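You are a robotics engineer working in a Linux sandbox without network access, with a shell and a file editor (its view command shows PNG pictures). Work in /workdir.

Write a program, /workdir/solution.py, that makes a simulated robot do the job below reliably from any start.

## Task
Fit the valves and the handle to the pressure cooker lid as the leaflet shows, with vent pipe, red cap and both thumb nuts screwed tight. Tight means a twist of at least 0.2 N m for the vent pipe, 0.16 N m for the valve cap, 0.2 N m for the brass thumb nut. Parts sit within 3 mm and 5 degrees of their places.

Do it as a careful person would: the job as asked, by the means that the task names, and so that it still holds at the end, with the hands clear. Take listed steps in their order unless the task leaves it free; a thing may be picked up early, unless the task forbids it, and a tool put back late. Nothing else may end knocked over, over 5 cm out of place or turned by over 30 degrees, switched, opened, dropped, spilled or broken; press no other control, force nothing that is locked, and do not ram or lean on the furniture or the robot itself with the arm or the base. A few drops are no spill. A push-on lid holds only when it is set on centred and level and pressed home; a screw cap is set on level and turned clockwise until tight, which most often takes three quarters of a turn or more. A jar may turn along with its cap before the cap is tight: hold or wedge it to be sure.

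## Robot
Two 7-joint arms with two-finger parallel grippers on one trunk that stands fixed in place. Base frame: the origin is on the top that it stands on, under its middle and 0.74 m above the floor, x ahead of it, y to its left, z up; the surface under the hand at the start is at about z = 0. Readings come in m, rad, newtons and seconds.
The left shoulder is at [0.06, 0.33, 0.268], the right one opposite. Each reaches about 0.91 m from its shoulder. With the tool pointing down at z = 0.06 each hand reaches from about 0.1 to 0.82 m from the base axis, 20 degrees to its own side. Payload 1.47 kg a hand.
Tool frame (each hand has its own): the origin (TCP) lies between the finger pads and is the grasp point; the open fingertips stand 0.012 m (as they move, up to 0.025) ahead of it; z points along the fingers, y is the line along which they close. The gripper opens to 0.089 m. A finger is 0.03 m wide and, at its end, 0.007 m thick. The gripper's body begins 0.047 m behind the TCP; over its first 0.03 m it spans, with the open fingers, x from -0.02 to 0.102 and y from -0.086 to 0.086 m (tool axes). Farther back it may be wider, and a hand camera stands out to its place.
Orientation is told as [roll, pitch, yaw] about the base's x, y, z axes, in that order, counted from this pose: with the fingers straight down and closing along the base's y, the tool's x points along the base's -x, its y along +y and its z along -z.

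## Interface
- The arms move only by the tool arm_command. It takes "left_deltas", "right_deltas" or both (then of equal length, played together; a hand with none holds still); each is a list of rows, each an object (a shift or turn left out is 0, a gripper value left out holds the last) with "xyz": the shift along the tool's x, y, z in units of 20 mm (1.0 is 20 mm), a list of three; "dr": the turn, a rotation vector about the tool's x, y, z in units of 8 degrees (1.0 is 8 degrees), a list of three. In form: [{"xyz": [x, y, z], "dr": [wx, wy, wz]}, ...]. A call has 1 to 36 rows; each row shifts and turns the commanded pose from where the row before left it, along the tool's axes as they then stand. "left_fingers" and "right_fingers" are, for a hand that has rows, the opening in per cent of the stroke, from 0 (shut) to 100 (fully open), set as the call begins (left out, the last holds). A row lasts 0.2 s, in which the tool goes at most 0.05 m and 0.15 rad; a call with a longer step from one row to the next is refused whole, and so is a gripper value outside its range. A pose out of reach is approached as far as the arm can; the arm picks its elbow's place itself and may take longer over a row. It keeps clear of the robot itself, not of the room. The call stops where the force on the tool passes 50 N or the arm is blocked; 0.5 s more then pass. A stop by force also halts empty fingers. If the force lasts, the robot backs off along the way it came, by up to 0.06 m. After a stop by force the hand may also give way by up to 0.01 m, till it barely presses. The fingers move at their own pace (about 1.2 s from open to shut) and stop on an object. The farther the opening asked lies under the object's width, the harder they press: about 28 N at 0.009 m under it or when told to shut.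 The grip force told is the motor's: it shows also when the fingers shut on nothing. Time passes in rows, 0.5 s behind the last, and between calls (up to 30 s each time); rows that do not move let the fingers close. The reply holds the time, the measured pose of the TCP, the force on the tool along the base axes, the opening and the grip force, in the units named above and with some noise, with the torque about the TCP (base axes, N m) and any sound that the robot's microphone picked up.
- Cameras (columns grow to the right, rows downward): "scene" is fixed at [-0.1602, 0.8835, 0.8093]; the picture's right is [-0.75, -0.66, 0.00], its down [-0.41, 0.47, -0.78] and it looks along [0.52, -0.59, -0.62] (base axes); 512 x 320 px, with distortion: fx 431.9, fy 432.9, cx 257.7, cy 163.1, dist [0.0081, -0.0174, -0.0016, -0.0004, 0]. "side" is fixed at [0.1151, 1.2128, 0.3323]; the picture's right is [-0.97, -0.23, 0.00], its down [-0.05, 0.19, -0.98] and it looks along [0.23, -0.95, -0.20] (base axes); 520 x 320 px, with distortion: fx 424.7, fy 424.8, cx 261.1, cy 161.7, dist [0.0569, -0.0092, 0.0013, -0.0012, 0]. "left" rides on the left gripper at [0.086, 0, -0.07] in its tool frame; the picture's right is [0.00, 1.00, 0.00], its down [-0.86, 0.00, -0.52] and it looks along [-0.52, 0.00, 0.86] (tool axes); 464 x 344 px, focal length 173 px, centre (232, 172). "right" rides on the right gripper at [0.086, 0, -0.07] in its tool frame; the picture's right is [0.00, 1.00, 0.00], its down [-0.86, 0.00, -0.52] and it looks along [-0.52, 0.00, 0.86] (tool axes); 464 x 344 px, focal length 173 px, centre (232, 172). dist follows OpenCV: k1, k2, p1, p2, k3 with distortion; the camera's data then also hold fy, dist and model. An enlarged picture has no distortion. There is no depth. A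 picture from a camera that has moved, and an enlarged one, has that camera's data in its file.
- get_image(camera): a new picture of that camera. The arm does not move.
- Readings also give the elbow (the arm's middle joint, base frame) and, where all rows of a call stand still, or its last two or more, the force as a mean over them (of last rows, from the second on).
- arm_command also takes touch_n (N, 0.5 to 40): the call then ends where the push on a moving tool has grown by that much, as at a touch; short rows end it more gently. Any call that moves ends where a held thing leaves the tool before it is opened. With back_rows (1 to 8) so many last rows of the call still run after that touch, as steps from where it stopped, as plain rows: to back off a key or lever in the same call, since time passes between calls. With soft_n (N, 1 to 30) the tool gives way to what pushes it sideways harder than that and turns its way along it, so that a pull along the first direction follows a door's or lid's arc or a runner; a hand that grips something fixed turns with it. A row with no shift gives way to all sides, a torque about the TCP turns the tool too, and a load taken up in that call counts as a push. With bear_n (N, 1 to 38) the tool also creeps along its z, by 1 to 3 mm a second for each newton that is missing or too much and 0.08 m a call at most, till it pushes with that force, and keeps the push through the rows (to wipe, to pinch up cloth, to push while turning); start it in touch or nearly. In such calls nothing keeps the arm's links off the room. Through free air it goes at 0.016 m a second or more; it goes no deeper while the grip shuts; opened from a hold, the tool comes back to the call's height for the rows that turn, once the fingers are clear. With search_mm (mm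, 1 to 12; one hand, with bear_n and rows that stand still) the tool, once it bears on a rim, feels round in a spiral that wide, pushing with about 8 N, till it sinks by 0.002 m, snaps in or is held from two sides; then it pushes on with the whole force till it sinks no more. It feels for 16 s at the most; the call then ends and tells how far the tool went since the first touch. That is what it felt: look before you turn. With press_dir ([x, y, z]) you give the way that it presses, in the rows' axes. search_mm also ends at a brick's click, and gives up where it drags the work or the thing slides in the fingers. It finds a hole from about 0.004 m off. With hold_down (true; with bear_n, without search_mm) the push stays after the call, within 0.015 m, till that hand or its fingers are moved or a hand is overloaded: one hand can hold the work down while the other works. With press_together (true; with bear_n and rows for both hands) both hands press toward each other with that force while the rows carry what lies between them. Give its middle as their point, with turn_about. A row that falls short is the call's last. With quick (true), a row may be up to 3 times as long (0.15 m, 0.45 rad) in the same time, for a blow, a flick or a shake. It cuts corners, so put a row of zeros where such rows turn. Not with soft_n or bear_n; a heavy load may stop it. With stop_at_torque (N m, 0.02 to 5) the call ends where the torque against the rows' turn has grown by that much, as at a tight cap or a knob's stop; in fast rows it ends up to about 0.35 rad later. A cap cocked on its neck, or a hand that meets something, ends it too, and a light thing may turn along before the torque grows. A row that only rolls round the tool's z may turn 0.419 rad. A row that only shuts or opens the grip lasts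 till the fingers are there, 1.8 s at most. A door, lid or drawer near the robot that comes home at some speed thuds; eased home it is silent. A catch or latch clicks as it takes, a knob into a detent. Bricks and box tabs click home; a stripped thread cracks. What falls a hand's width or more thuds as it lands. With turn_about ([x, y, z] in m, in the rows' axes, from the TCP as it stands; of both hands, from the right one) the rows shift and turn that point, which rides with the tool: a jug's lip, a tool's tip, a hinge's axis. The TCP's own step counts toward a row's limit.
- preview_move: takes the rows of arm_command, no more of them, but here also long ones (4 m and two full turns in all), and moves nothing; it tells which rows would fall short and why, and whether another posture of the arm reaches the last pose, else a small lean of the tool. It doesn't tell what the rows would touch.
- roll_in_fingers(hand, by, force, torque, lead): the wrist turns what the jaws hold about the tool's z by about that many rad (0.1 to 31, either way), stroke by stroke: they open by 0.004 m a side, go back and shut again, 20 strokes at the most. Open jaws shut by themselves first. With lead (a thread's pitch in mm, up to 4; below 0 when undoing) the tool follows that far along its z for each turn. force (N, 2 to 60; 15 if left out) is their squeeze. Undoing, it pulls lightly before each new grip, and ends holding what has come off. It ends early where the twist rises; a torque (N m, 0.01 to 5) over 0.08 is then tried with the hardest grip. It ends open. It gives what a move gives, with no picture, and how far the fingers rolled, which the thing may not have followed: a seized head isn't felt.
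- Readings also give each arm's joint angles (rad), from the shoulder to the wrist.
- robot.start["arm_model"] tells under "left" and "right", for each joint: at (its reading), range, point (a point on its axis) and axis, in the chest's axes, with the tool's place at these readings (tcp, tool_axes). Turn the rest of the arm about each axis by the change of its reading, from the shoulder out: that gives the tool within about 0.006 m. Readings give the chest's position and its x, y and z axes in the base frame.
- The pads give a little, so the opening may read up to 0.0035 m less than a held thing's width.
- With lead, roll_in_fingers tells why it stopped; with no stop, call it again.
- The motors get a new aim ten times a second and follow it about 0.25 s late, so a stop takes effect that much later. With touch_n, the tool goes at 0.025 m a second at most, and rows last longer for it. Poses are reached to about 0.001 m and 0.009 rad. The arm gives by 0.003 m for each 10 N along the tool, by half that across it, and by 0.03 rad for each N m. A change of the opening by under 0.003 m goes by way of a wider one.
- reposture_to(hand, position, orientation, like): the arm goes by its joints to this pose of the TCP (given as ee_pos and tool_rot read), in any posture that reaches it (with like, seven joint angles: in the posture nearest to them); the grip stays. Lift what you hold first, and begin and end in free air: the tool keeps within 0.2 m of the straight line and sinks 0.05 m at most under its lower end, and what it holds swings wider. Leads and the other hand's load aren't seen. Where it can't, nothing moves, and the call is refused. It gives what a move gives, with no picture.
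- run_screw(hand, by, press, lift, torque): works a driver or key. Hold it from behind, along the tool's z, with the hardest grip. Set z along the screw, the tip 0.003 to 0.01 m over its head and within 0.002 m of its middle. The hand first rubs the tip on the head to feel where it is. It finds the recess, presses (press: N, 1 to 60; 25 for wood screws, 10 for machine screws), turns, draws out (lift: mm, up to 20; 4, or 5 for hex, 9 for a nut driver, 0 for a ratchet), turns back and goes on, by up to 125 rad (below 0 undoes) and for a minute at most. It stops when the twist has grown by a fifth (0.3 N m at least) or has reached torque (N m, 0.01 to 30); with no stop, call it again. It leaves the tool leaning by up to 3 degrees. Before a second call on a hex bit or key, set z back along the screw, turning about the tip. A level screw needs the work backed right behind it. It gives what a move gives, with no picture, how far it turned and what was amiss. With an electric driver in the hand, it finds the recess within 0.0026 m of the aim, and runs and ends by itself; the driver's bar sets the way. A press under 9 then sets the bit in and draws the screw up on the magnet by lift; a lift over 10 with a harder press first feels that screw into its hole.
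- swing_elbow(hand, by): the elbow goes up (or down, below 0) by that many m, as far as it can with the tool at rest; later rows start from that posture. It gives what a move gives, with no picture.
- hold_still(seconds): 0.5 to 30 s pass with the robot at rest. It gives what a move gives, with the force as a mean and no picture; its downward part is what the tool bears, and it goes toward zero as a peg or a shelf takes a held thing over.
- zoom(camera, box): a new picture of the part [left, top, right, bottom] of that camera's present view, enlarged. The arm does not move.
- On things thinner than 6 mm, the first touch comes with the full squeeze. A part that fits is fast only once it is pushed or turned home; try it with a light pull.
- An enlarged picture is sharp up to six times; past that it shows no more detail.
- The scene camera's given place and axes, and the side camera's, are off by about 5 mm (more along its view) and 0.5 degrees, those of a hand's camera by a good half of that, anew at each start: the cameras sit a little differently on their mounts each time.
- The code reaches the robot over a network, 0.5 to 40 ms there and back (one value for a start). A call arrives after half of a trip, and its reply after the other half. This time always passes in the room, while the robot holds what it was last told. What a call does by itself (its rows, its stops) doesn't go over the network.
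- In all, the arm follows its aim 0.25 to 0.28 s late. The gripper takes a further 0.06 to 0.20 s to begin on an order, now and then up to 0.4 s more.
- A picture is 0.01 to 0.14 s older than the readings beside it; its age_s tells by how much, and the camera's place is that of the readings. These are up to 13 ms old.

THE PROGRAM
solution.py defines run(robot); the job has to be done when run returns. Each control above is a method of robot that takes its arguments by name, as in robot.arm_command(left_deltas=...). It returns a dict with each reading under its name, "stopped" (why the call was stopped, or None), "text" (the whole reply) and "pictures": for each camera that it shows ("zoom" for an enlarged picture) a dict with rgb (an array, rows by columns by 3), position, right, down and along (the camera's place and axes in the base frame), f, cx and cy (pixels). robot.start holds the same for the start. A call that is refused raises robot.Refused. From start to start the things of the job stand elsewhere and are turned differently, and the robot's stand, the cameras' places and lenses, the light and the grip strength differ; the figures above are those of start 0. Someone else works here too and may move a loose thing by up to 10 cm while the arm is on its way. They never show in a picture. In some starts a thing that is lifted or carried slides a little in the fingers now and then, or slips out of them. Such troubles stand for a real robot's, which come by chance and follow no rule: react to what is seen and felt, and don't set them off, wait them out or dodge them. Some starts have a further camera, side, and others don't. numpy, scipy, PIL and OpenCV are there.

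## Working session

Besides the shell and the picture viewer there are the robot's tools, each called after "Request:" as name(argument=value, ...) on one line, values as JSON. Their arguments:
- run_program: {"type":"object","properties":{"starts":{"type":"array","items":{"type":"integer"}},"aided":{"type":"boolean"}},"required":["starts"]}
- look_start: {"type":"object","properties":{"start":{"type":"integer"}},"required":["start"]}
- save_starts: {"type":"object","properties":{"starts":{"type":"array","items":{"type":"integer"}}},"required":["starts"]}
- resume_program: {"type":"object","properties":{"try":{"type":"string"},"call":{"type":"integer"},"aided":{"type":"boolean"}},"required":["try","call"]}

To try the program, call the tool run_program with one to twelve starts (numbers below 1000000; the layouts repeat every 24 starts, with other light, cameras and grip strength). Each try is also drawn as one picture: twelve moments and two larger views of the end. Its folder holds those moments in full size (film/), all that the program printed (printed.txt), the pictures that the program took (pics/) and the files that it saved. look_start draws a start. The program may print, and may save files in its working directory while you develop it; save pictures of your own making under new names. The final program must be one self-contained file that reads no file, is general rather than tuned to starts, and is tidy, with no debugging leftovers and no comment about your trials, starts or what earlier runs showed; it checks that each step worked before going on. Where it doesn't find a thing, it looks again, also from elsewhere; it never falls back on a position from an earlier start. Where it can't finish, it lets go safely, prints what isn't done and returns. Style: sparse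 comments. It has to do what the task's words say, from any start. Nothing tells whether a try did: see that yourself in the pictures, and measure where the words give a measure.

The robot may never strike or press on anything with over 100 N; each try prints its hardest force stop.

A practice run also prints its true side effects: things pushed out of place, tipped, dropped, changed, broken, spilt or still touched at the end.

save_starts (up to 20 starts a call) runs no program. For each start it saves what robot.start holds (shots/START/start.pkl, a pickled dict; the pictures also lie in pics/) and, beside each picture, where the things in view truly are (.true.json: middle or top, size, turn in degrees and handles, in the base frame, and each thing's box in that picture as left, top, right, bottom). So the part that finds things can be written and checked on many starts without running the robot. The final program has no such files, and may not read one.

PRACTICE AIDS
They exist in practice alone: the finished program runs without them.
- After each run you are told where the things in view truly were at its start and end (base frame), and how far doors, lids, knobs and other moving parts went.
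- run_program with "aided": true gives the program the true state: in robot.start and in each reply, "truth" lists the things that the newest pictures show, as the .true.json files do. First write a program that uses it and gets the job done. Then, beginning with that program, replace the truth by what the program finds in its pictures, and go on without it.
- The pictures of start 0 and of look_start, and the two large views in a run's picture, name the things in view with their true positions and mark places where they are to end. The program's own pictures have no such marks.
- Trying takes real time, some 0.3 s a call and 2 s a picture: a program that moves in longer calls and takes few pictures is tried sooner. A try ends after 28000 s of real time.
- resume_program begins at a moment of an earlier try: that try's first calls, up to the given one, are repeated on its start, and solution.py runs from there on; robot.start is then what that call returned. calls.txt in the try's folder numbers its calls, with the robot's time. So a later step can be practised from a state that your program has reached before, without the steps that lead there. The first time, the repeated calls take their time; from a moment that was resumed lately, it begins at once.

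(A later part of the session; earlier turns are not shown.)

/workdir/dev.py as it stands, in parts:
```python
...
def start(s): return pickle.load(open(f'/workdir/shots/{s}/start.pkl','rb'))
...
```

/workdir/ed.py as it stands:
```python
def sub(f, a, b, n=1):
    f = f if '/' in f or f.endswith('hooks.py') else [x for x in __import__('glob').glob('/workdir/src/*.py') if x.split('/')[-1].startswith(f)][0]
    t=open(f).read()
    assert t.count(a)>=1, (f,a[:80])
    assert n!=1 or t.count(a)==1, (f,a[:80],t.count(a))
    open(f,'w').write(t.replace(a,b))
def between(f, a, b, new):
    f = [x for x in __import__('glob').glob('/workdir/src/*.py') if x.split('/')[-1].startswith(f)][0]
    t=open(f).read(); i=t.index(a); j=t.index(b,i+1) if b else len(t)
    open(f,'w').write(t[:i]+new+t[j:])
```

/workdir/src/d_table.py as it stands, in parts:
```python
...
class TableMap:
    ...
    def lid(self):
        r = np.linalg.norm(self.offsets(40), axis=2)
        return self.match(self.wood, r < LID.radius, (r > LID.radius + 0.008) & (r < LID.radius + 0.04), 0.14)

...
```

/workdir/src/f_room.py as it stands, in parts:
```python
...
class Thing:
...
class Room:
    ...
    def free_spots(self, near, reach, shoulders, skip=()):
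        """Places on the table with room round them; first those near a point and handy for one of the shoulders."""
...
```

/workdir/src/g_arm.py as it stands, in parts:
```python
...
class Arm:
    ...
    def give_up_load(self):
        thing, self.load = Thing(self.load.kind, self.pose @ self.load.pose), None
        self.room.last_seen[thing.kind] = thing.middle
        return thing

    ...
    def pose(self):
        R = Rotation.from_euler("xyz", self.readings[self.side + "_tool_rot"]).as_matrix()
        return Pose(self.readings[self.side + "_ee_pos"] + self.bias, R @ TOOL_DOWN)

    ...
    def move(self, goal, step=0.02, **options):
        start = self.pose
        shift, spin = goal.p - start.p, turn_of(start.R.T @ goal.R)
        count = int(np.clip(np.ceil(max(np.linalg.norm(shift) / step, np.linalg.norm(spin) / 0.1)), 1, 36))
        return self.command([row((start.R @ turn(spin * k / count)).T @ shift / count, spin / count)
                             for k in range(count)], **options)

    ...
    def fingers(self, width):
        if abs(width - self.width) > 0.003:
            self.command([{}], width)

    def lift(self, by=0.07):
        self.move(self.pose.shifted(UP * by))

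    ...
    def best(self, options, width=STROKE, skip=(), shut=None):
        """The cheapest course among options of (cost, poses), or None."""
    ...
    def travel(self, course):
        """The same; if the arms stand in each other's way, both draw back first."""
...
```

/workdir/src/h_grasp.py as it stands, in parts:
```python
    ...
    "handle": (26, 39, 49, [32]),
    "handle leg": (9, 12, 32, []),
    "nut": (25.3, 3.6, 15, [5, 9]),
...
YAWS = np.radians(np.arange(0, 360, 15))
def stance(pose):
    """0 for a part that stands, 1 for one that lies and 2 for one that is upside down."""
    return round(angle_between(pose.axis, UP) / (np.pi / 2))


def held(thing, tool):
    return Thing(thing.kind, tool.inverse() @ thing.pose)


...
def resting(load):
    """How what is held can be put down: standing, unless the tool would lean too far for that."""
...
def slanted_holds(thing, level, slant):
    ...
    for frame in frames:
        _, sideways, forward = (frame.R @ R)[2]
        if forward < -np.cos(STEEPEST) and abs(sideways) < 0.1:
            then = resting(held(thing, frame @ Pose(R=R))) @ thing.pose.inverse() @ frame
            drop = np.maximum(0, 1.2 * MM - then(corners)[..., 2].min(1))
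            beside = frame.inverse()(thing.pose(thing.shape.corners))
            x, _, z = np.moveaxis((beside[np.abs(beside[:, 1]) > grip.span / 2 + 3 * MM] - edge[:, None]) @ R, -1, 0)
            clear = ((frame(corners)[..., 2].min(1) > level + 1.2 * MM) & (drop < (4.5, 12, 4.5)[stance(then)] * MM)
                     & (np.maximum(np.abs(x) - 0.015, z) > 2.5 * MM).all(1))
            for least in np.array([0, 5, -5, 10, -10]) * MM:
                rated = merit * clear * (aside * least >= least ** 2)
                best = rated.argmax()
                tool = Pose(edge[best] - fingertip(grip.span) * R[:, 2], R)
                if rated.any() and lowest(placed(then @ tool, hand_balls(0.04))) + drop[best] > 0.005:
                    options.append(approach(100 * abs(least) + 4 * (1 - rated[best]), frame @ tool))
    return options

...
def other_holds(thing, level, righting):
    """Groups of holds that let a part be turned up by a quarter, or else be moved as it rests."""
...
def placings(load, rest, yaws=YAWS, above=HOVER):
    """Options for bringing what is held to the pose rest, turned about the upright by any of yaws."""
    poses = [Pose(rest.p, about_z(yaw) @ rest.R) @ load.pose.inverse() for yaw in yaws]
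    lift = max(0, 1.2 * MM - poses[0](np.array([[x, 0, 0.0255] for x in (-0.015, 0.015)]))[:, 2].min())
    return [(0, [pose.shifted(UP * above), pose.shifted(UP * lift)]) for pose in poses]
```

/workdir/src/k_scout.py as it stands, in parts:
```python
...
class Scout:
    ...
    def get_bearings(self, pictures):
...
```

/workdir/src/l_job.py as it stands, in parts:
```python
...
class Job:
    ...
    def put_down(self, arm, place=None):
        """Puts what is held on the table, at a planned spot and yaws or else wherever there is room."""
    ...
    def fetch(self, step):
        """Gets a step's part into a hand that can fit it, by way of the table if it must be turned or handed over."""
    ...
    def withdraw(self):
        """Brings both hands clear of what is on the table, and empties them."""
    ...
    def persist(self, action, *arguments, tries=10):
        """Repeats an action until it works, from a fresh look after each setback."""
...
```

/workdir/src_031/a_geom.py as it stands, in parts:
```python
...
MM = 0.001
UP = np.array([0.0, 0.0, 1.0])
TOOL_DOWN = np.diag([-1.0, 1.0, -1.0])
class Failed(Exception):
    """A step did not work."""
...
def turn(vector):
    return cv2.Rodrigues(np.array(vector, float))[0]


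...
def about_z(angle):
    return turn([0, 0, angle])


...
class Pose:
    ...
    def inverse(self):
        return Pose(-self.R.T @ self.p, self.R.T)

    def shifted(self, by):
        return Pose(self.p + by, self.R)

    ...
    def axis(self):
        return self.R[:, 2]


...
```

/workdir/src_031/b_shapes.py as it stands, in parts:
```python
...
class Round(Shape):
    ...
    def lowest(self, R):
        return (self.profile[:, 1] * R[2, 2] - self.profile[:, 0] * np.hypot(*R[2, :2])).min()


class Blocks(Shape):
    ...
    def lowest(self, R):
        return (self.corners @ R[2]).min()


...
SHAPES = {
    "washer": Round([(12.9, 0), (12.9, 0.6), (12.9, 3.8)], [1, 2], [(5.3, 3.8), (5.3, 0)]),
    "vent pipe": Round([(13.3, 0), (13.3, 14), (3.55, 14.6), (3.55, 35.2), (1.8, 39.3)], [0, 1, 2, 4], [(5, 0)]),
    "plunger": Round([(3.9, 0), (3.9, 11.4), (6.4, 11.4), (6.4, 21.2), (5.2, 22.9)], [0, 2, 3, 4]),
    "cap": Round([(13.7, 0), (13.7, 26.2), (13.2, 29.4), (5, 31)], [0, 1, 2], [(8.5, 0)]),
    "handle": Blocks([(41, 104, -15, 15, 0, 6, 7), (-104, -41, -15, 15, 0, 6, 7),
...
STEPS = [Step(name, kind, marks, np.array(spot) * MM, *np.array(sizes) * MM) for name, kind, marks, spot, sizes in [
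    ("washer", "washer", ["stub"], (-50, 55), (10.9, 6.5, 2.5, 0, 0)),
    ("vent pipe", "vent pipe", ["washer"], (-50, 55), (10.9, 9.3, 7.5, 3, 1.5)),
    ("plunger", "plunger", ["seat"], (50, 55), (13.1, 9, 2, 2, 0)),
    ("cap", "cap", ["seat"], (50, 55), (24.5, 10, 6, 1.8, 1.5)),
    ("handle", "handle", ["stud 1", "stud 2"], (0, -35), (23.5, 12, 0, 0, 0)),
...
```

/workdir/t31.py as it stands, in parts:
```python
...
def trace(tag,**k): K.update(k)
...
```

View /workdir/m.png

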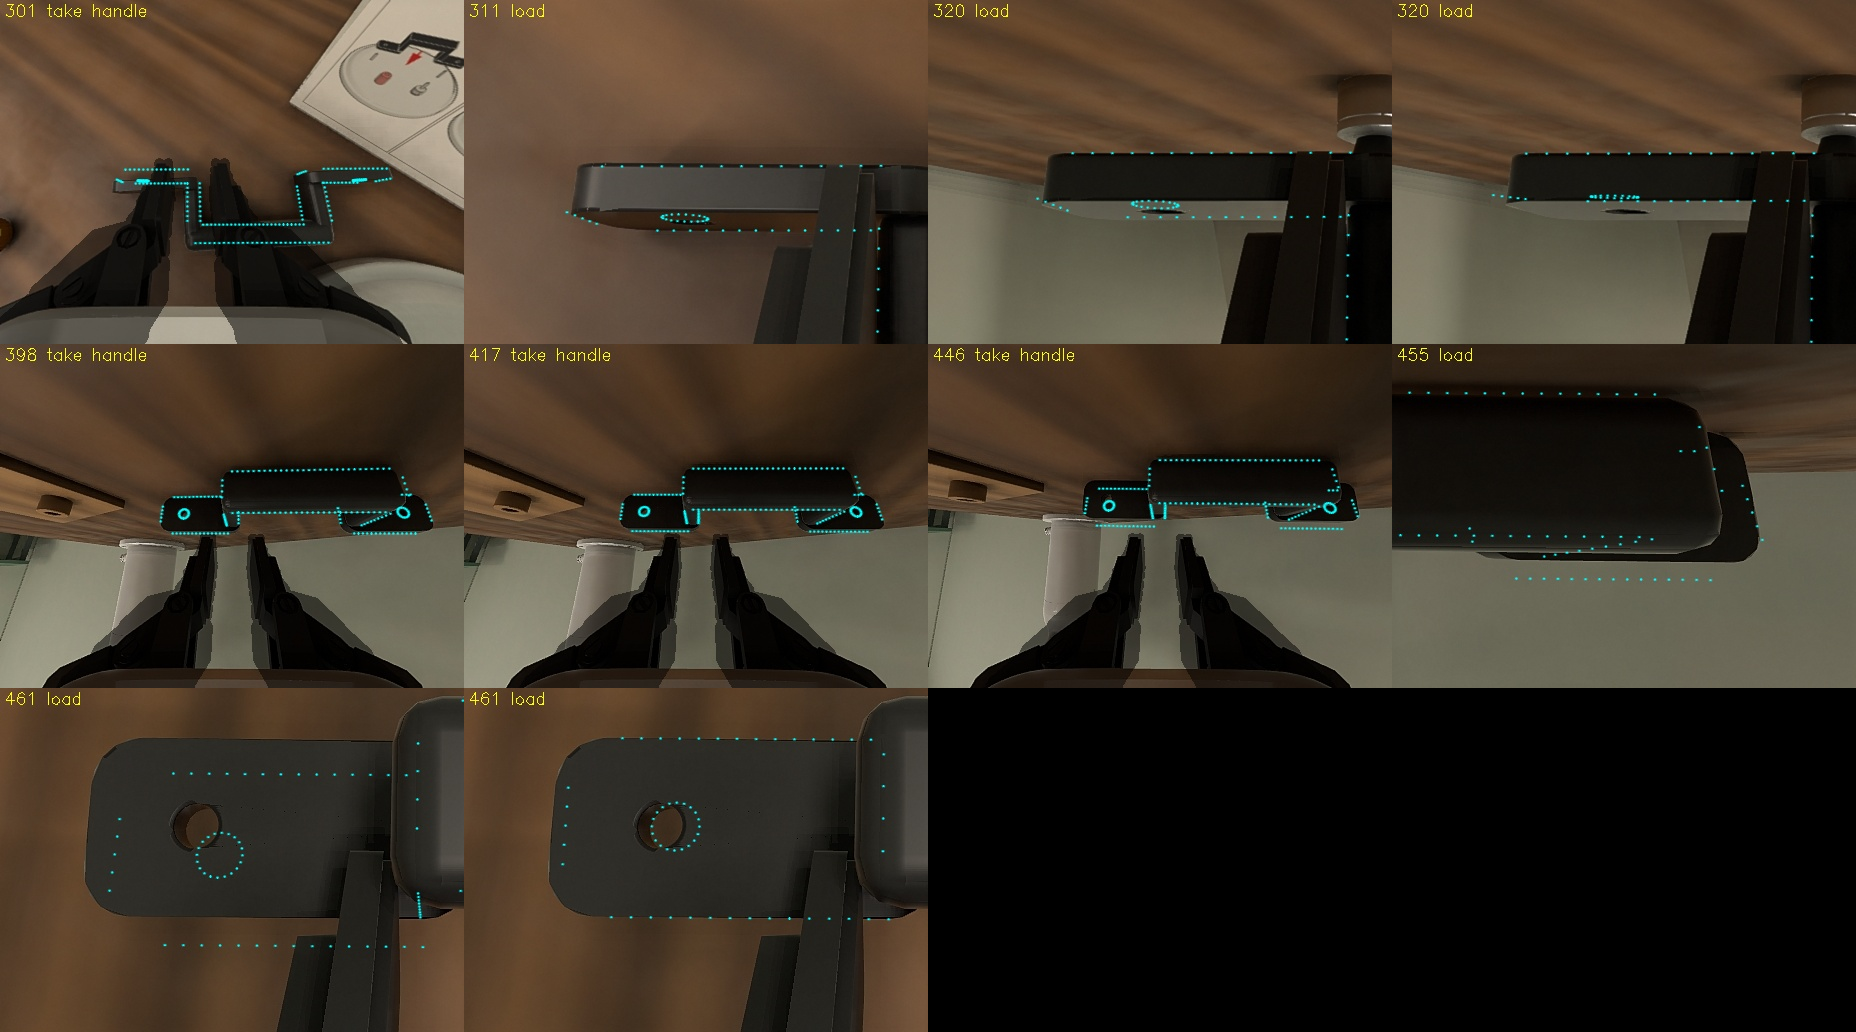

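```bash
cd /workdir; cat src/g_arm.py
```

```text
# ---------------------------------------------------------------- an arm

Course = namedtuple("Course", "cost arm poses postures width")
APART = 0.026  # the least gap between the two arms


def by_cost(courses):
    return sorted(filter(None, courses), key=lambda course: course.cost)


def cheapest(courses):
    return next(iter(by_cost(courses)), None)


def row(shift, spin):
    return {"xyz": (shift / 0.02).tolist(), "dr": (spin / np.radians(8)).tolist()}


class Arm:
    def __init__(self, robot, side, room, readings):
        self.robot, self.side, self.room, self.readings = robot, side, room, readings
        chest = Pose(readings["chest position"], np.array(readings["chest axes"]).T)
        self.chain = Chain(readings["arm_model"][side], chest)
        self.other = None
        self.mount, self.calibrated = Pose(), False
        self.wood, self.grey = wood_and_grey(View(readings["pictures"][side]))
        self.load, self.gripped = None, 0.0  # a Thing whose pose is in the tool frame, and the opening round it
        self.bias = np.zeros(3)  # the camera's place tells the tool's a little better than its own reading
        self.moving = False
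        self.setbacks, self.refused, self.random = 0, [], np.random.default_rng(len(side))
        azimuths = np.sign(self.chain.shoulder[1]) * np.radians(np.arange(-60, 151, 15))
        spots = (0.3, 0.36), (0.42, 0.36), (0.3, 0.2), (0.42, 0.2), (0.2, 0.25), (0.22, 0.42), (0.54, 0.3)
        self.waiting = [q for q in (self.posture_at(a, *spot) for a, spot in product(azimuths, spots)) if q is not None]
        room.keep_off.append(self.chain.shoulder * [1, 1, 0])

    def whim(self):
        """Chance in a choice, so that what has just failed is tried in another way."""
        return min(2, self.setbacks / 2) * self.random.random()

    def call(self, control, **arguments):
        try:
            reply = getattr(self.robot, control)(**arguments)
        except self.robot.Refused as refusal:
            note(self, control, arguments, refusal)
            raise Blocked(f"refused: {refusal}")
        self.readings.update(reply)
        self.moving = control not in ("hold_still", "zoom", "get_image")
        note(self, control, arguments, reply)
        for arm in self, self.other:
            if arm.load and abs(arm.width - arm.gripped) > 0.005:
                load = arm.load
                arm.give_up_load()
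                arm.call("hold_still", seconds=1.5)
                if arm.width > 0.003:
                    arm.load, arm.gripped = load, arm.width
                raise Failed(f"the {load.kind} has slipped")
        return reply

    def give_up_load(self):
        thing, self.load = Thing(self.load.kind, self.pose @ self.load.pose), None
        self.room.last_seen[thing.kind] = thing.middle
        return thing

    @property
    def pose(self):
        R = Rotation.from_euler("xyz", self.readings[self.side + "_tool_rot"]).as_matrix()
        return Pose(self.readings[self.side + "_ee_pos"] + self.bias, R @ TOOL_DOWN)

    @property
    def yaw(self):
        return yaw_of(self.pose)

    @property
    def q(self):
        return np.array(self.readings[self.side + "_joint angles"])

    @property
    def width(self):
        return self.readings[self.side + "_gripper_width"]

    @property
    def spin(self):
        """The last joint's angle, clockwise as the hand sees it."""
        return self.q[6] * self.chain.sense

    def command(self, rows, width=None, **options):
        """Tells why the rows stopped short, if they did."""
        if width is not None:
            options[self.side + "_fingers"] = float(np.clip(100 * width / STROKE, 0, 100))
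        return self.call("arm_command", **{self.side + "_deltas": rows}, **options)["stopped"]

    def move(self, goal, step=0.02, **options):
        start = self.pose
        shift, spin = goal.p - start.p, turn_of(start.R.T @ goal.R)
        count = int(np.clip(np.ceil(max(np.linalg.norm(shift) / step, np.linalg.norm(spin) / 0.1)), 1, 36))
        return self.command([row((start.R @ turn(spin * k / count)).T @ shift / count, spin / count)
                             for k in range(count)], **options)

    def roll(self, angle, width, torque, sink, pace=0.41):
        """Sets the fingers, then rolls the hand as it sinks. Tells how far it rolled and whether it met the torque."""
        count, yaw = int(np.ceil(abs(angle) / pace + 1e-6)), self.yaw
        rows = [{}] + [row(UP * sink / count, UP * angle / count)] * count
        stopped = self.command(rows, width, stop_at_torque=torque)
        if stopped and "torque" not in stopped:
            raise Failed(stopped)
        return angle / 2 + wrap(yaw - self.yaw - angle / 2), bool(stopped)

    def roll_range(self):
        """Between which spins the hand may roll where it is; the other arm makes way."""
        floor, ends = np.minimum(0, self.gaps(self.q, self.room.on_lid)) - 0.002, []
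        for way in -self.chain.sense, self.chain.sense:
            q, step = self.q, np.eye(7)[6] * 0.1 * way
            while way * q[6] < 1.8 and (self.gaps(q + step, self.room.on_lid) >= floor).all():
                q = q + step
            ends.append(q)
        self.claim(self.between(*ends))
        return [self.chain.sense * q[6] for q in ends]

    def settle(self, goal, point=(0, 0, 0), within=0.5 * MM, tries=4):
        """Corrects until a point of the tool, seen from above, is where goal has it."""
        points = np.atleast_2d(point)
        for attempt in range(tries):
            error = self.pose(points) - goal(points)
            if np.linalg.norm(error[:, :2], axis=1).max() < within and np.abs(error[:, 2]).max() < 1.2 * MM:
                return
            gain = 1 if attempt == 0 else 0.7
            now = self.pose
            self.move(Pose(now.p + gain * (goal.p - now.p), turn(gain * turn_of(goal.R @ now.R.T)) @ now.R))
        if np.linalg.norm(self.pose.p - goal.p) > 3.5 * MM:
            self.refused.append(self.q)
            raise Failed(f"the {self.side} hand does not get where it is sent")

    def fingers(self, width):
        if abs(width - self.width) > 0.003:
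            self.command([{}], width)

    def lift(self, by=0.07):
        self.move(self.pose.shifted(UP * by))

    def let_go(self):
        if self.load:
            self.give_up_load()
        self.fingers(self.gripped + 0.007)
        self.lift()

    def lift_off(self):
        """Lifts what is gripped a little, and tells whether it came alone; if not, sets it back."""
        start = self.pose
        self.move(start.shifted(0.008 * UP), step=0.002)
        self.rest()
        alone = self.readings[self.side + "_contact_force"][2] > -4
        if not alone:
            self.move(start, step=0.001)
        return alone

    def rest(self):
        if self.moving:
            self.call("hold_still", seconds=0.5)

    def look(self, at=None, radius=0.0):
        """A picture from the hand, enlarged round a point if one is given."""
        self.rest()
        if at is None:
            return self.view_of(self.call("get_image", camera=self.side)["pictures"][self.side])
        x, y, z = (self.pose @ HAND_CAMERA @ self.mount).inverse()(at)
        z = max(z, 0.02)
        half = np.array([1.35, 1]) * np.clip(173 * radius * np.linalg.norm([x, y, z]) / z ** 2, 29, 171)
        middle = np.clip([232 + 173 * x / z, 172 + 173 * y / z], half, [464, 344] - half)
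        box = np.r_[middle - half, middle + half].round().astype(int).tolist()
        return self.view_of(self.call("zoom", camera=self.side, box=box)["pictures"]["zoom"], at)

    def view_of(self, picture, at=None):
        view, width = View(picture, self.mount), round(self.width, 3)
        view.tool, view.wood, view.grey = view.told @ HAND_CAMERA.inverse(), self.wood, self.grey
        self.bias = self.bias + view.tool.p - self.pose.p
        hand = np.vstack([finger_balls(width), hand_balls(width)[10:]])
        hand[:, 3] += 1.5 * MM if self.calibrated else 5 * MM
        rest = np.vstack([*self.chain.links(self.q)[1:], self.other.balls(), MAST, self.chain.column,
                          self.other.chain.column])
        if at is not None:
            rest = rest[(view.depth(rest[:, :3]) < view.depth(at)) & (rest[:, 2] > 0)]
        view.blind = view.cover(np.vstack([placed(self.pose, hand), rest]))
        return view

    def tips(self, pose, width):
        """Balls for the fingers and what they hold."""
        balls = finger_balls(round(width, 3))[::4]
        if self.load:
            balls = np.vstack([balls, np.pad(self.load.pose(self.load.shape.corners), ((0, 0), (0, 1)))])
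        return placed(pose, balls)

    def balls(self, q=None):
        pose, upper, fore = self.chain.links(self.q if q is None else q)
        links = np.vstack([upper[3:], fore]) + [0, 0, 0, 0.01]
        hand = np.vstack([hand_balls(round(self.width, 3)), PALM])
        return np.vstack([upper[:3], links, placed(pose, hand), self.tips(pose, self.width)])

    def hand_gaps(self, pose, width, skip=()):
        """Spare clearances of the hand alone at a pose."""
        room, columns = self.room, np.vstack([self.chain.column, self.other.chain.column])
        shafts = columns[columns[:, 2] > 0]
        hand, fingers = (placed(pose, f(round(width, 3))) for f in (hand_balls, finger_balls))
        whole = np.vstack([hand, self.tips(pose, width)])
        return [room.gap_to_things(fingers, skip), room.gap_to_things(hand, skip) - 0.004,
                room.gap_to_walls(whole), ball_gap(whole, MAST) - 0.003, ball_gap(whole, columns) - 0.004,
                room.gap_to_leaflet(whole) - max(0.001, 0.012 - 0.004 * self.setbacks),
                ball_gap(fingers, shafts) - 0.02, ball_gap(placed(pose, OPEN_HAND), shafts) - 0.014]

    def link_gaps(self, q):
        """Spare clearances of the links from all but the other arm's moving links."""
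        pose, upper, fore = self.chain.links(q)
        links, hand = np.vstack([upper[3:], fore]), placed(pose, hand_balls(0.05))
        return [self.room.gap_to_walls(links), self.room.gap_to_leaflet(links) - 0.02,
                lowest(links) - 0.1, ball_gap(links, MAST) - 0.005,
                ball_gap(links, self.other.chain.column) - 0.015, ball_gap(fore[6:], self.chain.column),
                ball_gap(hand, np.vstack([upper, fore[:6]])),
                min([np.abs(q - refused).max() for refused in self.refused], default=1) - 0.12]

    def gaps(self, q, skip=()):
        return self.link_gaps(q) + self.hand_gaps(self.chain.forward(q)[0], self.width, skip)

    def transit_gaps(self, q, others=None):
        tips = self.tips(self.chain.forward(q)[0], self.width)
        return np.array(self.gaps(q) + [self.room.gap_to_things(tips) - 0.02, self.room.gap_to_leaflet(tips) - 0.03,
                                        1 if others is None else ball_gap(self.balls(q), others) - APART])

    def postures(self, poses):
        """Joints for poses that follow each other in short straight moves, and what they cost; or None."""
        for swivel in 0, 0.5, -0.5:
            q, found, gap = None, [], 1.0
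            for pose in poses:
                q = self.chain.inverse(pose, q, swivel)
                if q is None or abs(q[6]) > 2.65 or (found and np.abs(q - found[-1]).max() > 1.8):
                    return None
                found.append(q)
                gap = min(gap, *self.link_gaps(q))
                if gap < 0:
                    break
            else:
                q = np.array(found)
                cost = (0.08 * (q[:, 6] ** 2).max() + 3 * max(0, q[:, 3].max() - 2.6) + 2 * max(0, 0.7 - q[:, 3].min())
                        + 10 * max(0, 0.05 - gap) + abs(swivel))
                return found, cost
        return None

    def best(self, options, width=STROKE, skip=(), shut=None):
        """The cheapest course among options of (cost, poses), or None."""
        def fits(pose, opening):
            return min(self.hand_gaps(pose, opening, skip)) >= 0

        best = None
        for cost, poses in sorted(((cost + self.whim(), poses) for cost, poses in options), key=lambda o: o[0]):
            if best and cost >= best.cost:
                break
            if not all(fits(pose, width) for pose in poses[::-1]) or (shut and not fits(poses[-1], shut)):
                continue
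            found = self.postures(poses)
            if found:
                balls = np.vstack([self.balls(q) for q in found[0]])
                crowding = max(0, 0.02 - ball_gap(balls, self.other.chain.turret))
                narrow = sum(not fits(poses[-1], width + more) for more in (0.008, 0.02))
                cramped = max(0, 0.008 - min(self.hand_gaps(poses[-1], width, skip)[-3:]))
                cost += found[1] + 30 * crowding + 0.25 * narrow + 100 * cramped
                if (best is None or cost < best.cost) and self.other.can_avoid(balls):
                    best = Course(cost, self, poses, found[0], width)
        return best

    @staticmethod
    def between(a, b):
        return np.linspace(a, b, 2 + int(np.abs((b - a) * [1, 1, 1, 1, 0.6, 0.6, 0.3]).max() / 0.04))

    def posture_at(self, azimuth, radius, height):
        spot = self.chain.shoulder * [1, 1, 0] + about_z(azimuth) @ [radius, 0, height]
        return self.chain.inverse(tool_pose(spot, azimuth + np.pi))

    def route(self, goal, others=None):
        """Postures that lead to goal in clear joint moves."""
        start = self.q
        floor = np.minimum(0, np.minimum(self.transit_gaps(start, others), self.transit_gaps(goal, others))) - 0.002

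        def clear(*path):
            steps = np.vstack([self.between(a, b) for a, b in zip(path, path[1:])])
            return all((self.transit_gaps(q, others) >= floor).all() for q in np.vstack([steps[3::7], steps]))

        def raised(q, height):
            pose = self.chain.forward(q)[0]
            inward = unit((self.chain.shoulder - pose.p) * [1, 1, 0])
            for pull in 0, 0.05, 0.1:
                higher = self.chain.inverse(pose.shifted(UP * max(0, height - pose.p[2]) + pull * inward), q)
                if higher is not None:
                    return higher
            return q

        if clear(start, goal):
            return [goal]
        trees = [[start]], [[goal]]
        for height in 0.17, 0.25, 0.34, 0.42:
            a, b = raised(start, height), raised(goal, height)
            for path in [a, goal], [b, goal], [a, b, goal]:
                if clear(start, *path):
                    return path
            for tree, q in zip(trees, (a, b)):
                tree += [tree[0] + [q]] * clear(tree[0][0], q)
        random = self.random
        for _ in range(400):
            via = self.posture_at(0, random.uniform(0.2, 0.55), random.uniform(0.12, 0.45))
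            if via is None:
                continue
            via[[0, 2, 6]] = (start + random.random(7) * (goal - start) + random.normal(0, 0.5, 7))[[0, 2, 6]]
            if np.abs(via).max() > 2.9 or self.transit_gaps(via, others).min() < 0:
                continue
            links = []
            for tree in trees:
                nearest = sorted(tree, key=lambda path: np.abs(path[-1] - via)[:6].sum() + 0.5 * len(path))[:3]
                links.append(next((path for path in nearest if clear(path[-1], via)), None))
                if links[-1]:
                    tree.append(links[-1] + [via])
            if all(links):
                return links[0][1:] + [via] + links[1][::-1]
        raise Blocked(f"no clear way for the {self.side} arm")

    def reposture(self, q, pose=None, halvings=2):
        """A joint move; in shorter parts if the robot refuses it whole."""
        pose = pose or self.chain.forward(q)[0]
        turns = Rotation.from_matrix(pose.R @ TOOL_DOWN).as_euler("xyz")
        try:
            stopped = self.call("reposture_to", hand=self.side, position=pose.p.tolist(), orientation=turns.tolist(),
                                like=q.tolist())["stopped"]
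        except Blocked:
            if not halvings:
                self.refused.append(q)
                raise
            self.reposture((self.q + q) / 2, None, halvings - 1)
            return self.reposture(q, pose, halvings - 1)
        if stopped:
            raise Failed(stopped)

    def follow(self, path, last=None):
        for goal in path:
            start = self.q
            if np.abs(goal - start).max() < 0.004:
                continue
            track = np.array([self.chain.forward(q)[0].p for q in np.linspace(start, goal, 9)])
            legs = int(np.ceil(np.linalg.norm(np.diff(track, axis=0), axis=1).sum() / 0.35 + 1e-6))
            for k, q in enumerate(np.linspace(start, goal, legs + 1)[1:], 1):
                self.reposture(q, last if goal is path[-1] and k == legs else None)

    def advance(self, course):
        """Goes to the beginning of a course through free air, with the other arm out of the way of it all."""
        path = self.route(course.postures[0])
        swept = [q for a, b in zip([self.q] + path, path) for q in self.between(a, b)[::2]]
        if not self.other.make_way(np.vstack([self.balls(q) for q in swept + course.postures])):
            self.claim(course.postures)
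            path = self.route(course.postures[0], self.other.balls())
        self.follow(path, course.poses[0])

    def travel(self, course):
        """The same; if the arms stand in each other's way, both draw back first."""
        try:
            self.advance(course)
        except Blocked:
            trace("BLOCKED")
            for arm in self, self.other:
                arm.make_way(np.vstack([arm.other.balls(), arm.other.chain.turret + [0, 0, 0, 0.1]]))
            self.advance(course)

    def claim(self, postures):
        if not self.other.make_way(np.vstack([self.balls(q) for q in postures])):
            raise Blocked(f"the {self.other.side} arm can't make way")

    def berth(self, q, balls):
        """Rates how well a posture keeps away from balls, above all with forearm and hand; 0 if it does not."""
        own = self.balls(q)
        gap = ball_gap(own, balls)
        return gap > APART and min(gap, 0.06) + min(ball_gap(own[7:], balls), 0.18)

    def refuges(self):
        postures = (np.r_[q[:6], np.clip(self.q[6], -1.6, 1.6)] for q in self.waiting)
        return (q for q in postures if self.transit_gaps(q).min() > 0.005)

    def can_avoid(self, balls):
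        return self.berth(self.q, balls) or any(self.berth(q, balls) for q in self.refuges())

    def make_way(self, balls):
        """Moves well away from balls if need be; tells whether the arm is clear of them."""
        now, others = self.berth(self.q, balls), self.other.balls()
        if now < 0.16:
            rated = [(self.berth(q, balls), q) for q in self.refuges() if self.berth(q, others)]
            better = [(0.02 * np.abs(q - self.q).max() - berth, q) for berth, q in rated if berth > now + 0.04]
            for _, q in sorted(better, key=lambda r: r[0])[:1 if now else 12:3]:
                with suppress(Blocked):
                    self.follow(self.route(q, others))
                    break
        return ball_gap(self.balls(), balls) > APART - 0.004
```

```bash
cd /workdir; cat > e.py <<'E'
from ed import *
sub('h', '"handle leg": (9, 12, 32, [])', '"handle leg": (12, 12, 32, [])')
sub('h', "z) > 2.5 * MM).all(1))", "z) > 4.5 * MM).all(1))")
E
PYTHONPATH=. python3 e.py; cat > t32.py <<'E'
from dev import *
for name,R in [("side",about_z(0)@turn([np.pi/2,0,0])),("upside",turn([np.pi,0,0]))]:
    sh=SHAPES["handle"]
    th=Thing("handle",Pose([0.4,0,-sh.lowest(R)],R))
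    for righting in True,False:
        G=other_holds(th,0,righting)
        print(name,righting,[(len(g),round(min(c for c,_ in g),2)) for g in G])
        if righting:
            for g in G:
                c,(a,p)=min(g,key=lambda o:o[0])
                l=th.pose.inverse()@p
                print('   tip in handle frame',(l([0,0,0.0254])*1000).round(1),'axis',l.axis.round(2), 'rest', stance(resting(held(th,p))))
E
python3 t32.py; sed -i 's/z) > 4.5 \* MM).all(1))/z) > 2.5 * MM).all(1))/' src/h_grasp.py; python3 t32.py;  sed -i 's/z) > 2.5 \* MM).all(1))/z) > 4.5 * MM).all(1))/' src/h_grasp.py
```

```text
side True [(6, np.float64(5.18)), (6, np.float64(5.18)), (4, np.float64(5.04))]
   tip in handle frame [-45.5  14.4  12.4] axis [-0.   -0.64 -0.77] rest 0
   tip in handle frame [-45.5  14.4  12.4] axis [-0.   -0.64 -0.77] rest 0
   tip in handle frame [-45.5  13.4  14.9] axis [-0.   -0.77 -0.64] rest 0
side False [(6, np.float64(5.31)), (6, np.float64(4.86)), (6, np.float64(5.2)), (6, np.float64(5.2)), (6, np.float64(4.86)), (6, np.float64(5.31))]
upside True [(12, np.float64(5.05)), (12, np.float64(5.3)), (12, np.float64(5.3)), (12, np.float64(5.05))]
   tip in handle frame [-45.5  15.4  36.6] axis [-0.   -0.64  0.77] rest 1
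   tip in handle frame [-45.5 -12.9  33.6] axis [0.   0.77 0.64] rest 1
   tip in handle frame [-45.5 -12.9  33.6] axis [0.   0.77 0.64] rest 1
   tip in handle frame [-45.5  15.4  36.6] axis [-0.   -0.64  0.77] rest 1
upside False [(12, np.float64(5.25)), (12, np.float64(5.25)), (12, np.float64(5.25)), (12, np.float64(5.25))]
side True [(6, np.float64(4.58)), (6, np.float64(4.58)), (6, np.float64(4.36))]
   tip in handle frame [-45.5  11.9  12.4] axis [-0.   -0.64 -0.77] rest 0
   tip in handle frame [-45.5  11.9  12.4] axis [-0.   -0.64 -0.77] rest 0
   tip in handle frame [-45.5  10.4  15.4] axis [-0.   -0.77 -0.64] rest 0
side False [(6, np.float64(4.65)), (6, np.float64(4.16)), (4, np.float64(4.27)), (4, np.float64(4.42)), (6, np.float64(4.48)), (6, np.float64(4.48)), (4, np.float64(4.42)), (4, np.float64(4.27)), (6, np.float64(4.16)), (6, np.float64(4.65))]
upside True [(12, np.float64(4.61)), (12, np.float64(4.61)), (12, np.float64(4.42))]
   tip in handle frame [-45.5   9.9  33.6] axis [-0.   -0.77  0.64] rest 1
   tip in handle frame [-45.5   9.9  33.6] axis [-0.   -0.77  0.64] rest 1
   tip in handle frame [-45.5  12.4  36.6] axis [-0.   -0.64  0.77] rest 1
upside False [(12, np.float64(4.57)), (12, np.float64(4.42)), (12, np.float64(4.42)), (12, np.float64(4.57)), (12, np.float64(4.57)), (12, np.float64(4.42)), (12, np.float64(4.42)), (12, np.float64(4.57))]
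```

```bash
cd /workdir; cat > e.py <<'E'
from ed import *
sub('h', "z) > 4.5 * MM).all(1))", "z) > 3 * MM).all(1))")
sub('g', """        if self.load:
            self.give_up_load()
        self.fingers(self.gripped + 0.007)
        self.lift()
""", """        thing = self.load and self.give_up_load()
        self.fingers(self.gripped + 0.007)
        if thing and thing.kind == "handle":  # its bar may stand over a finger
            self.move(self.pose.shifted(-0.03 * self.pose.axis))
        self.lift()
""")
E
PYTHONPATH=. python3 e.py; cat src/k_scout.py; cat probe_drop.py | head -50; cat build.py
```

```text
def is_on(step, pose):
    """Whether a part is upright on its fitting; its pose is counted from the lid's top there."""
    return np.hypot(*pose.p[:2]) < 0.01 and pose.p[2] < step.meets and angle_between(pose.axis, UP) < np.radians(8)


def is_home(step, pose):
    return is_on(step, pose) and abs(pose.p[2] - step.rise) < 2.5 * MM


class Scout:
    """Keeps what the room knows of the lid and the loose parts up to date."""

    def __init__(self, room, arms):
        self.room, self.arms = room, arms

    def get_bearings(self, pictures):
        room = self.room
        room.map.add(View(pictures["scene"]))
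        for twist in 0, 1.5, -3:
            for arm in self.arms:
                if twist:
                    arm.move(Pose(arm.pose.p, about_z(twist) @ arm.pose.R), touch_n=5)
                view = arm.look() if twist else arm.view_of(pictures[arm.side])
                room.map.add(view)
                room.views.append(view)
            if room.read_map():
                return
        raise Failed("the lid and the leaflet can't be made out")

    def find_lid(self):
        room = self.room
        fittings = Assembly(list(room.on_lid.values()))
        for spot in (-0.03, 0, 0.22), (0.06, 0, 0.26), (-0.06, 0, 0.3), (0.02, 0.06, 0.3):
            options = viewpoints(room.lid(UP * LID.height), np.array(spot))
            course = cheapest(arm.best(options, arm.width) for arm in self.arms)
            if not course:
                continue
            course.arm.travel(course)
            for radius in 0.27, 0.19:
                view = course.arm.look(room.lid(UP * LID.height), radius)
                lid, rim = locate(view, LID, room.lid, 0.12)
                far, room.lid = np.linalg.norm(lid.p - room.lid.p) > 0.02, lid if rim > 0.4 else room.lid
                if not far:
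                    break
            guesses = slide(view, fittings, [Pose(lid.p, about_z(a)) for a in np.radians(np.arange(0, 360, 3))], 0.007)
            fits = [refine([view], fittings, guess, RESTING, reaches=(3, 2, 2)) for guess in guesses]
            support, lid = max(((view.support(fittings, fit), fit) for fit in fits), key=lambda r: r[0])
            trace("lid", view, (LID, lid), (fittings, lid), rim=rim, support=support, p=lid.p * 1000, yaw=np.degrees(heading(lid.R[:, 0])))
            if rim > 0.4 and support > 0.35:
                room.lid = lid
                return
        raise Failed("the lid can't be found")

    def mark(self, name):
        """One thing on the lid, in its own frame, with the others as cover; and its pose."""
        return self.among_fittings(*self.room.on_lid[name])

    def among_fittings(self, shape, pose):
        members = [(s, pose.inverse() @ p) for s, p in self.room.on_lid.values()]
        return Assembly(members + [(shape, Pose())], [(shape, Pose())]), self.room.lid @ pose

    def sight(self, arm, name, view=None):
        shape, pose = self.mark(name)
        view = view or arm.look(pose(shape.middle), 0.035)
        seen, support = locate(view, shape, pose, 0.012)
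        trace("mark " + name, view, (shape, seen), support=support, d=(seen.p - pose.p) * 1000)
        if support < 0.4:
            raise Failed(f"the {name} is not where it was")
        return self.room.on_lid[name][1].p, seen.p

    def visit(self, arm, name):
        course = view_course(arm, (self.room.lid @ self.room.on_lid[name][1]).p, 0.065, arm.yaw)
        if not course:
            raise Failed(f"no good view of the {name}")
        arm.travel(course)
        return self.sight(arm, name)

    def align_lid(self, *sightings):
        """Sets the lid's pose from one or two pairs of a point on it and where that was seen."""
        lid = self.room.lid
        own, seen = np.moveaxis(sightings, 1, 0)
        believed = lid(own)
        R = about_z(heading(seen[-1] - seen[0]) - heading(believed[-1] - believed[0]))
        self.room.lid = Pose((R @ (lid.p - believed.mean(0)) + seen.mean(0)) * [1, 1, 0], R @ lid.R)
        trace("align", d=(self.room.lid.p - lid.p) * 1000, turn=np.degrees(turn_of(R)[2]), p=self.room.lid.p * 1000, yaw=np.degrees(heading(self.room.lid.R[:, 0])))

    def calibrate(self, arm):
        """Calibrates a hand's camera on a fitting of the lid, or else on a standing part."""
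        room = self.room
        for name in "seat", "stub":
            shape, own = room.on_lid[name]
            courses = not arm.calibrated and calibration_courses(arm, shape, room.lid @ own)
            if courses:
                self.align_lid((own.p, calibrate(arm, courses, shape, room.lid @ own).p))
        for thing in [t for t in room.loose if t.kind in ("nut", "cap") and t.pose.axis[2] > 0.999]:
            courses = not arm.calibrated and calibration_courses(arm, thing.shape, thing.pose)
            if courses:
                try:
                    thing.pose = calibrate(arm, courses, thing.shape, thing.pose)
                except Failed:
                    room.forget(thing)
                    raise

    def missing(self):
        """The kinds of part that are still to be fitted and whose whereabouts are unknown."""
        known = self.room.loose + [arm.load for arm in self.arms if arm.load]
        wanted = Counter(step.kind for step in STEPS if step.name not in self.room.on_lid)
        return set(wanted - Counter(thing.kind for thing in known))

    def explains(self, spot):
        """Whether a spot is of no further interest."""
        near = [t.shape.distance(t.pose.inverse()(spot.middle)) for t in self.room.loose if t.kind != "board"]
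        return not spot.kinds & self.missing() or min(near, default=1) < 0.008

    def identify(self, arm, spot):
        room, long = self.room, "handle" in spot.kinds
        view = arm.look(spot.middle, 0.15 if long else spot.radius + 0.025)
        within = max(0.02, 0.11 - spot.radius) if long else spot.radius + 0.005
        merit, thing = recognise([view], room, spot.kinds & self.missing(), spot.middle, within)
        trace("identify " + thing.kind, view, (thing.shape, thing.pose), merit=merit, p=thing.middle * 1000, axis=thing.pose.axis)
        if merit > max(0.8, (0.85 if long else 0.95) - 0.05 * arm.setbacks):
            room.loose.append(thing)
            if thing.kind == "washer":
                support, board = board_under(arm.look(thing.middle, 0.15), thing)
                if support > 0.62:
                    room.set_board(board)
                    thing.pose = board.pose @ Pose(WASHER_ON_BOARD)
        return merit

    def search(self, kinds, near, radius, views):
        """Looks the table over until all parts of those kinds are known; then goes closer to what was unclear."""
        search, unclear = Search(self.room, near, radius), []
        for _ in range(views):
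            course = kinds & self.missing() and search.next_course(self.arms)
            if not course:
                break
            course.arm.travel(course)
            view = course.arm.look()
            self.room.add_view(view)
            trace("wide", view, side=course.arm.side, p=course.poses[0].p)
            for spot in search.spots(view):
                if not self.explains(spot):
                    unclear.append((self.identify(course.arm, spot), spot))
        for _, spot in sorted(unclear, key=lambda u: -u[0]):
            if spot.kinds & kinds and not self.explains(spot):
                course = cheapest(view_course(arm, spot.middle, spot.radius, arm.yaw) for arm in self.arms)
                if course:
                    course.arm.travel(course)
                    self.identify(course.arm, spot)

    def find(self, kind):
        """A loose part of that kind; any that is unaccounted for is looked for first."""
        room = self.room
        for radius, views in (0.14, 2), (0.3, 4), (0.7, 10):
            if kind in self.missing() and (kind in room.last_seen or radius > 0.5):
                self.search({kind}, room.last_seen.get(kind, room.lid.p), radius, views)
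        for thing in room.loose:
            if thing.kind == kind:
                return thing
        raise Failed(f"the {kind} can't be found")

    def examine(self, thing, arms, yaw):
        """Looks at a part from close by and corrects its pose."""
        views = two_views(arms, thing.middle, thing.shape.reach + 0.005, yaw)
        if not views:
            return
        merit, seen = recognise(views, self.room, [thing.kind], thing.middle, 0.02)
        trace("examine " + thing.kind, views[0], (seen.shape, seen.pose), merit=merit, d=(seen.middle - thing.middle) * 1000, axis=seen.pose.axis, views=len(views))
        trace("examine", views[-1], (seen.shape, seen.pose))
        if merit < 0.8:
            self.room.forget(thing)
            raise Failed(f"the {thing.kind} is not where it was")
        thing.pose = seen.pose
        if thing.kind == "washer" and self.room.on_rib(thing):
            self.room.set_board(board_under(views[-1], thing)[1])

    def inspect(self, step, arms):
        """Sees from two sides how a part sits on its fitting, counted from the lid's top; None if it isn't there."""
        site, top = self.room.site(step), self.room.site(step, 0)
        shape, _ = self.among_fittings(SHAPES[step.kind], self.room.lid.inverse() @ site)
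        views = two_views(arms, site(shape.middle), SHAPES[step.kind].reach, arms[0].yaw)
        if len(views) < 2:
            raise Failed(f"no good view of the {step.name}")

        def rated(guess):
            fit = refine(views, shape, guess, LOOSE)
            seen = top.inverse() @ fit
            return np.mean([view.support(shape, fit) for view in views]) + 0.08 * is_home(step, seen), seen

        plumb = [site.shifted(UP * lift) for lift in np.arange(0, step.meets - step.rise + 2 * MM, 3 * MM)]
        found = [locate(view, shape, guess, 4 * MM)[0] for view, guess in product(views, plumb)]
        merit, seen = max(map(rated, plumb + found), key=lambda r: r[0])
        if not is_home(step, seen):
            cocked = [guess @ Pose(R=turn(about_z(a) @ [0.4, 0, 0])) for guess, a in product(plumb[::-2], YAWS[::3])]
            merit, seen = max((merit, seen), *map(rated, cocked), key=lambda r: r[0])
        trace("inspect", views[0], (shape, top @ seen), merit=merit, p=seen.p * 1000, tilt=np.degrees(angle_between(seen.axis, UP)))
        trace("inspect", views[1], (shape, top @ seen))
        return seen if merit > 0.6 else None

def run(robot):
    job = Job(robot)
    job.scout.get_bearings(robot.start["pictures"])
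    job.persist(job.scout.find_lid, tries=3)
    job.persist(job.prepare)
    room, rnd = job.room, np.random.default_rng(int(job.room.lid.p[0] * 1e5))
    def place(arm, Rs, lift):
        load = arm.load
        for spot in room.free_spots(arm.pose.p, max(0.05, load.shape.reach), [arm.chain.shoulder]):
            opts = []
            for R in Rs:
                opts += placings(load, Pose(spot - R @ load.shape.middle * [1, 1, 0] + UP * (lift - load.shape.lowest(R)), R), rnd.permutation(YAWS)[:8])
            c = opts and arm.best(opts, span(load) + 0.016)
            if c: break
        else:
            job.put_down(arm); raise Failed("no toppling")
        arm.travel(c); arm.move(c.poses[1].shifted(0.012 * UP), touch_n=3); arm.move(c.poses[1].shifted(-0.003 * UP), step=0.001, touch_n=2); arm.let_go()
    def drop(step):
        arm = job.fetch(step)
        place(arm, [turn([np.radians(a), np.radians(b), 0]) @ TOOL_DOWN @ arm.load.pose.R for a, b in ((0, 50), (0, -50), (50, 0), (-50, 0)) if step.kind != "handle" or a], 0.05)
    def flip(step):
        thing = job.scout.find(step.kind)
        job.scout.examine(thing, job.arms, 0)
        if stance(thing.pose) != 1: return
        course = cheapest(job.hold_course(a, thing, slanted_holds(thing, 0, np.radians(s))) for a in job.arms for s in (130, -130) if slanted_holds(thing, 0, np.radians(s)))
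        if not course: return
        job.take(course, thing)
        load = course.arm.load
        place(course.arm, [R for R in (about_y(np.radians(s)) @ TOOL_DOWN @ load.pose.R for s in (50, -50)) if R[2, 2] < -0.9], 0.0)
    def right(step):
        arm = job.fetch(step)
        trace("RIGHTED", kind=step.kind)
        job.put_down(arm)
    for k in [2] + list(rnd.permutation([1, 3, 4, 5, 7])[:3]):
        step = STEPS[k]
        try:
            trace("=====", step="drop " + step.kind)
            job.persist(drop, step, tries=2)
            if k == 2:
                trace("=====", step="flip " + step.kind)
                job.persist(flip, step, tries=2)
            trace("=====", step="right " + step.kind, now=str(DEV.get("old")))
            job.persist(right, step, tries=4)
        except Failed as e:
            trace("GAVE UP", why=str(e))
            with suppress(Failed): job.withdraw()
"""build.py [final] [extra files]: concatenates src/*.py (+ dev hooks unless final) into solution.py"""
import glob,sys,re
final='final' in sys.argv
text=''.join(open(f).read() for f in sorted(glob.glob('/workdir/src/*.py')))
if final:
    text='\n'.join(l for l in text.split('\n') if not re.match(r'\s*(note|trace)\(',l))
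else:
    text+=open('/workdir/hooks.py').read()
    for f in sys.argv[1:]: text+=open('/workdir/'+f).read()
compile(text,'solution.py','exec')
open('/workdir/solution.py','w').write(text)
print(len(text.split('\n')),'lines')
```

```bash
cd /workdir; cat > probe_handle.py <<'E'

def run(robot):
    job = Job(robot)
    job.scout.get_bearings(robot.start["pictures"])
    job.persist(job.scout.find_lid, tries=3)
    job.persist(job.prepare)
    room, rnd = job.room, np.random.default_rng(int(job.room.lid.p[0] * 1e5))
    step = STEPS[4]
    def drop(step):
        arm = job.fetch(step)
        load = arm.load
        Rs = [turn([np.radians(a), 0, 0]) @ TOOL_DOWN @ arm.load.pose.R for a in (48, -48)]
        spots = room.free_spots(arm.pose.p, 0.13, [arm.chain.shoulder])
        for spot in spots:
            opts = []
            for R in Rs:
                opts += placings(load, Pose(spot - R @ load.shape.middle * [1, 1, 0] + UP * (0.004 - load.shape.lowest(R)), R), rnd.permutation(YAWS)[:8])
            c = opts and arm.best(opts, 0.07)
            if c: break
        else:
            job.put_down(arm); raise Failed("no toppling")
        arm.travel(c); arm.move(c.poses[1].shifted(0.012 * UP), touch_n=3); arm.move(c.poses[1], step=0.002, touch_n=2)
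        arm.give_up_load(); arm.fingers(0.07); arm.move(arm.pose.shifted(-0.03 * arm.pose.axis)); arm.lift()
    def right(step):
        arm = job.fetch(step)
        trace("RIGHTED", kind=step.kind)
        job.put_down(arm)
    for k in range(2):
        try:
            trace("=====", step="drop " + step.kind)
            job.persist(drop, step, tries=2)
            trace("=====", step="right " + step.kind)
            job.persist(right, step, tries=4)
        except Failed as e:
            trace("GAVE UP", why=str(e))
            with suppress(Failed): job.withdraw()
E
python3 build.py probe_handle.py; python3 chk.py; grep -n "def free_spots" -A22 src/f_room.py
```

```text
2302 lines
undefined set()
unused set()
attrs? {'Refused', 'enters', 'sits', 'time', 'flush', 'fun', 'pitch', 'format_exc', 'meets', '_replace'}
long [2202, 2215, 2219, 2227, 2228, 2230, 2235, 2252, 2282]
121:    def free_spots(self, near, reach, shoulders, skip=()):
122-        """Places on the table with room round them; first those near a point and handy for one of the shoulders."""
123-        x, y = np.meshgrid(np.arange(0.1, 0.8, 0.02), np.arange(-0.8, 0.8, 0.02))
124-        spots = np.c_[x.ravel(), y.ravel(), np.zeros(x.size)]
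125-        gap = np.min([shape.distance(pose.inverse()(spots + 0.004 * UP)) for shape, pose in self.solids(skip)], axis=0)
126-        apart = cdist(spots, self.keep_off).min(1) - min(reach, 0.045)
127-        free = (self.on_table(spots, reach + 0.07) & (gap > reach + 0.03) & (apart > 0.15)
128-                & (LEAFLET.distance(self.leaflet.inverse()(spots)) > reach + 0.06))
129-        away = cdist(spots[:, :2], np.array(shoulders)[:, :2])
130-        cost = (np.linalg.norm((spots - near)[:, :2], axis=1) + 3 * np.maximum(0, reach + 0.07 - gap)
131-                + 2 * np.maximum(0, 0.25 - apart) + 5 * np.maximum(0, np.abs(away - 0.43) - 0.13).min(1))
132-        picked = []
133-        for spot in spots[free][np.argsort(cost[free])]:
134-            if all(np.linalg.norm(spot - other) > 0.07 for other in picked):
135-                picked.append(spot)
136-        return picked
```

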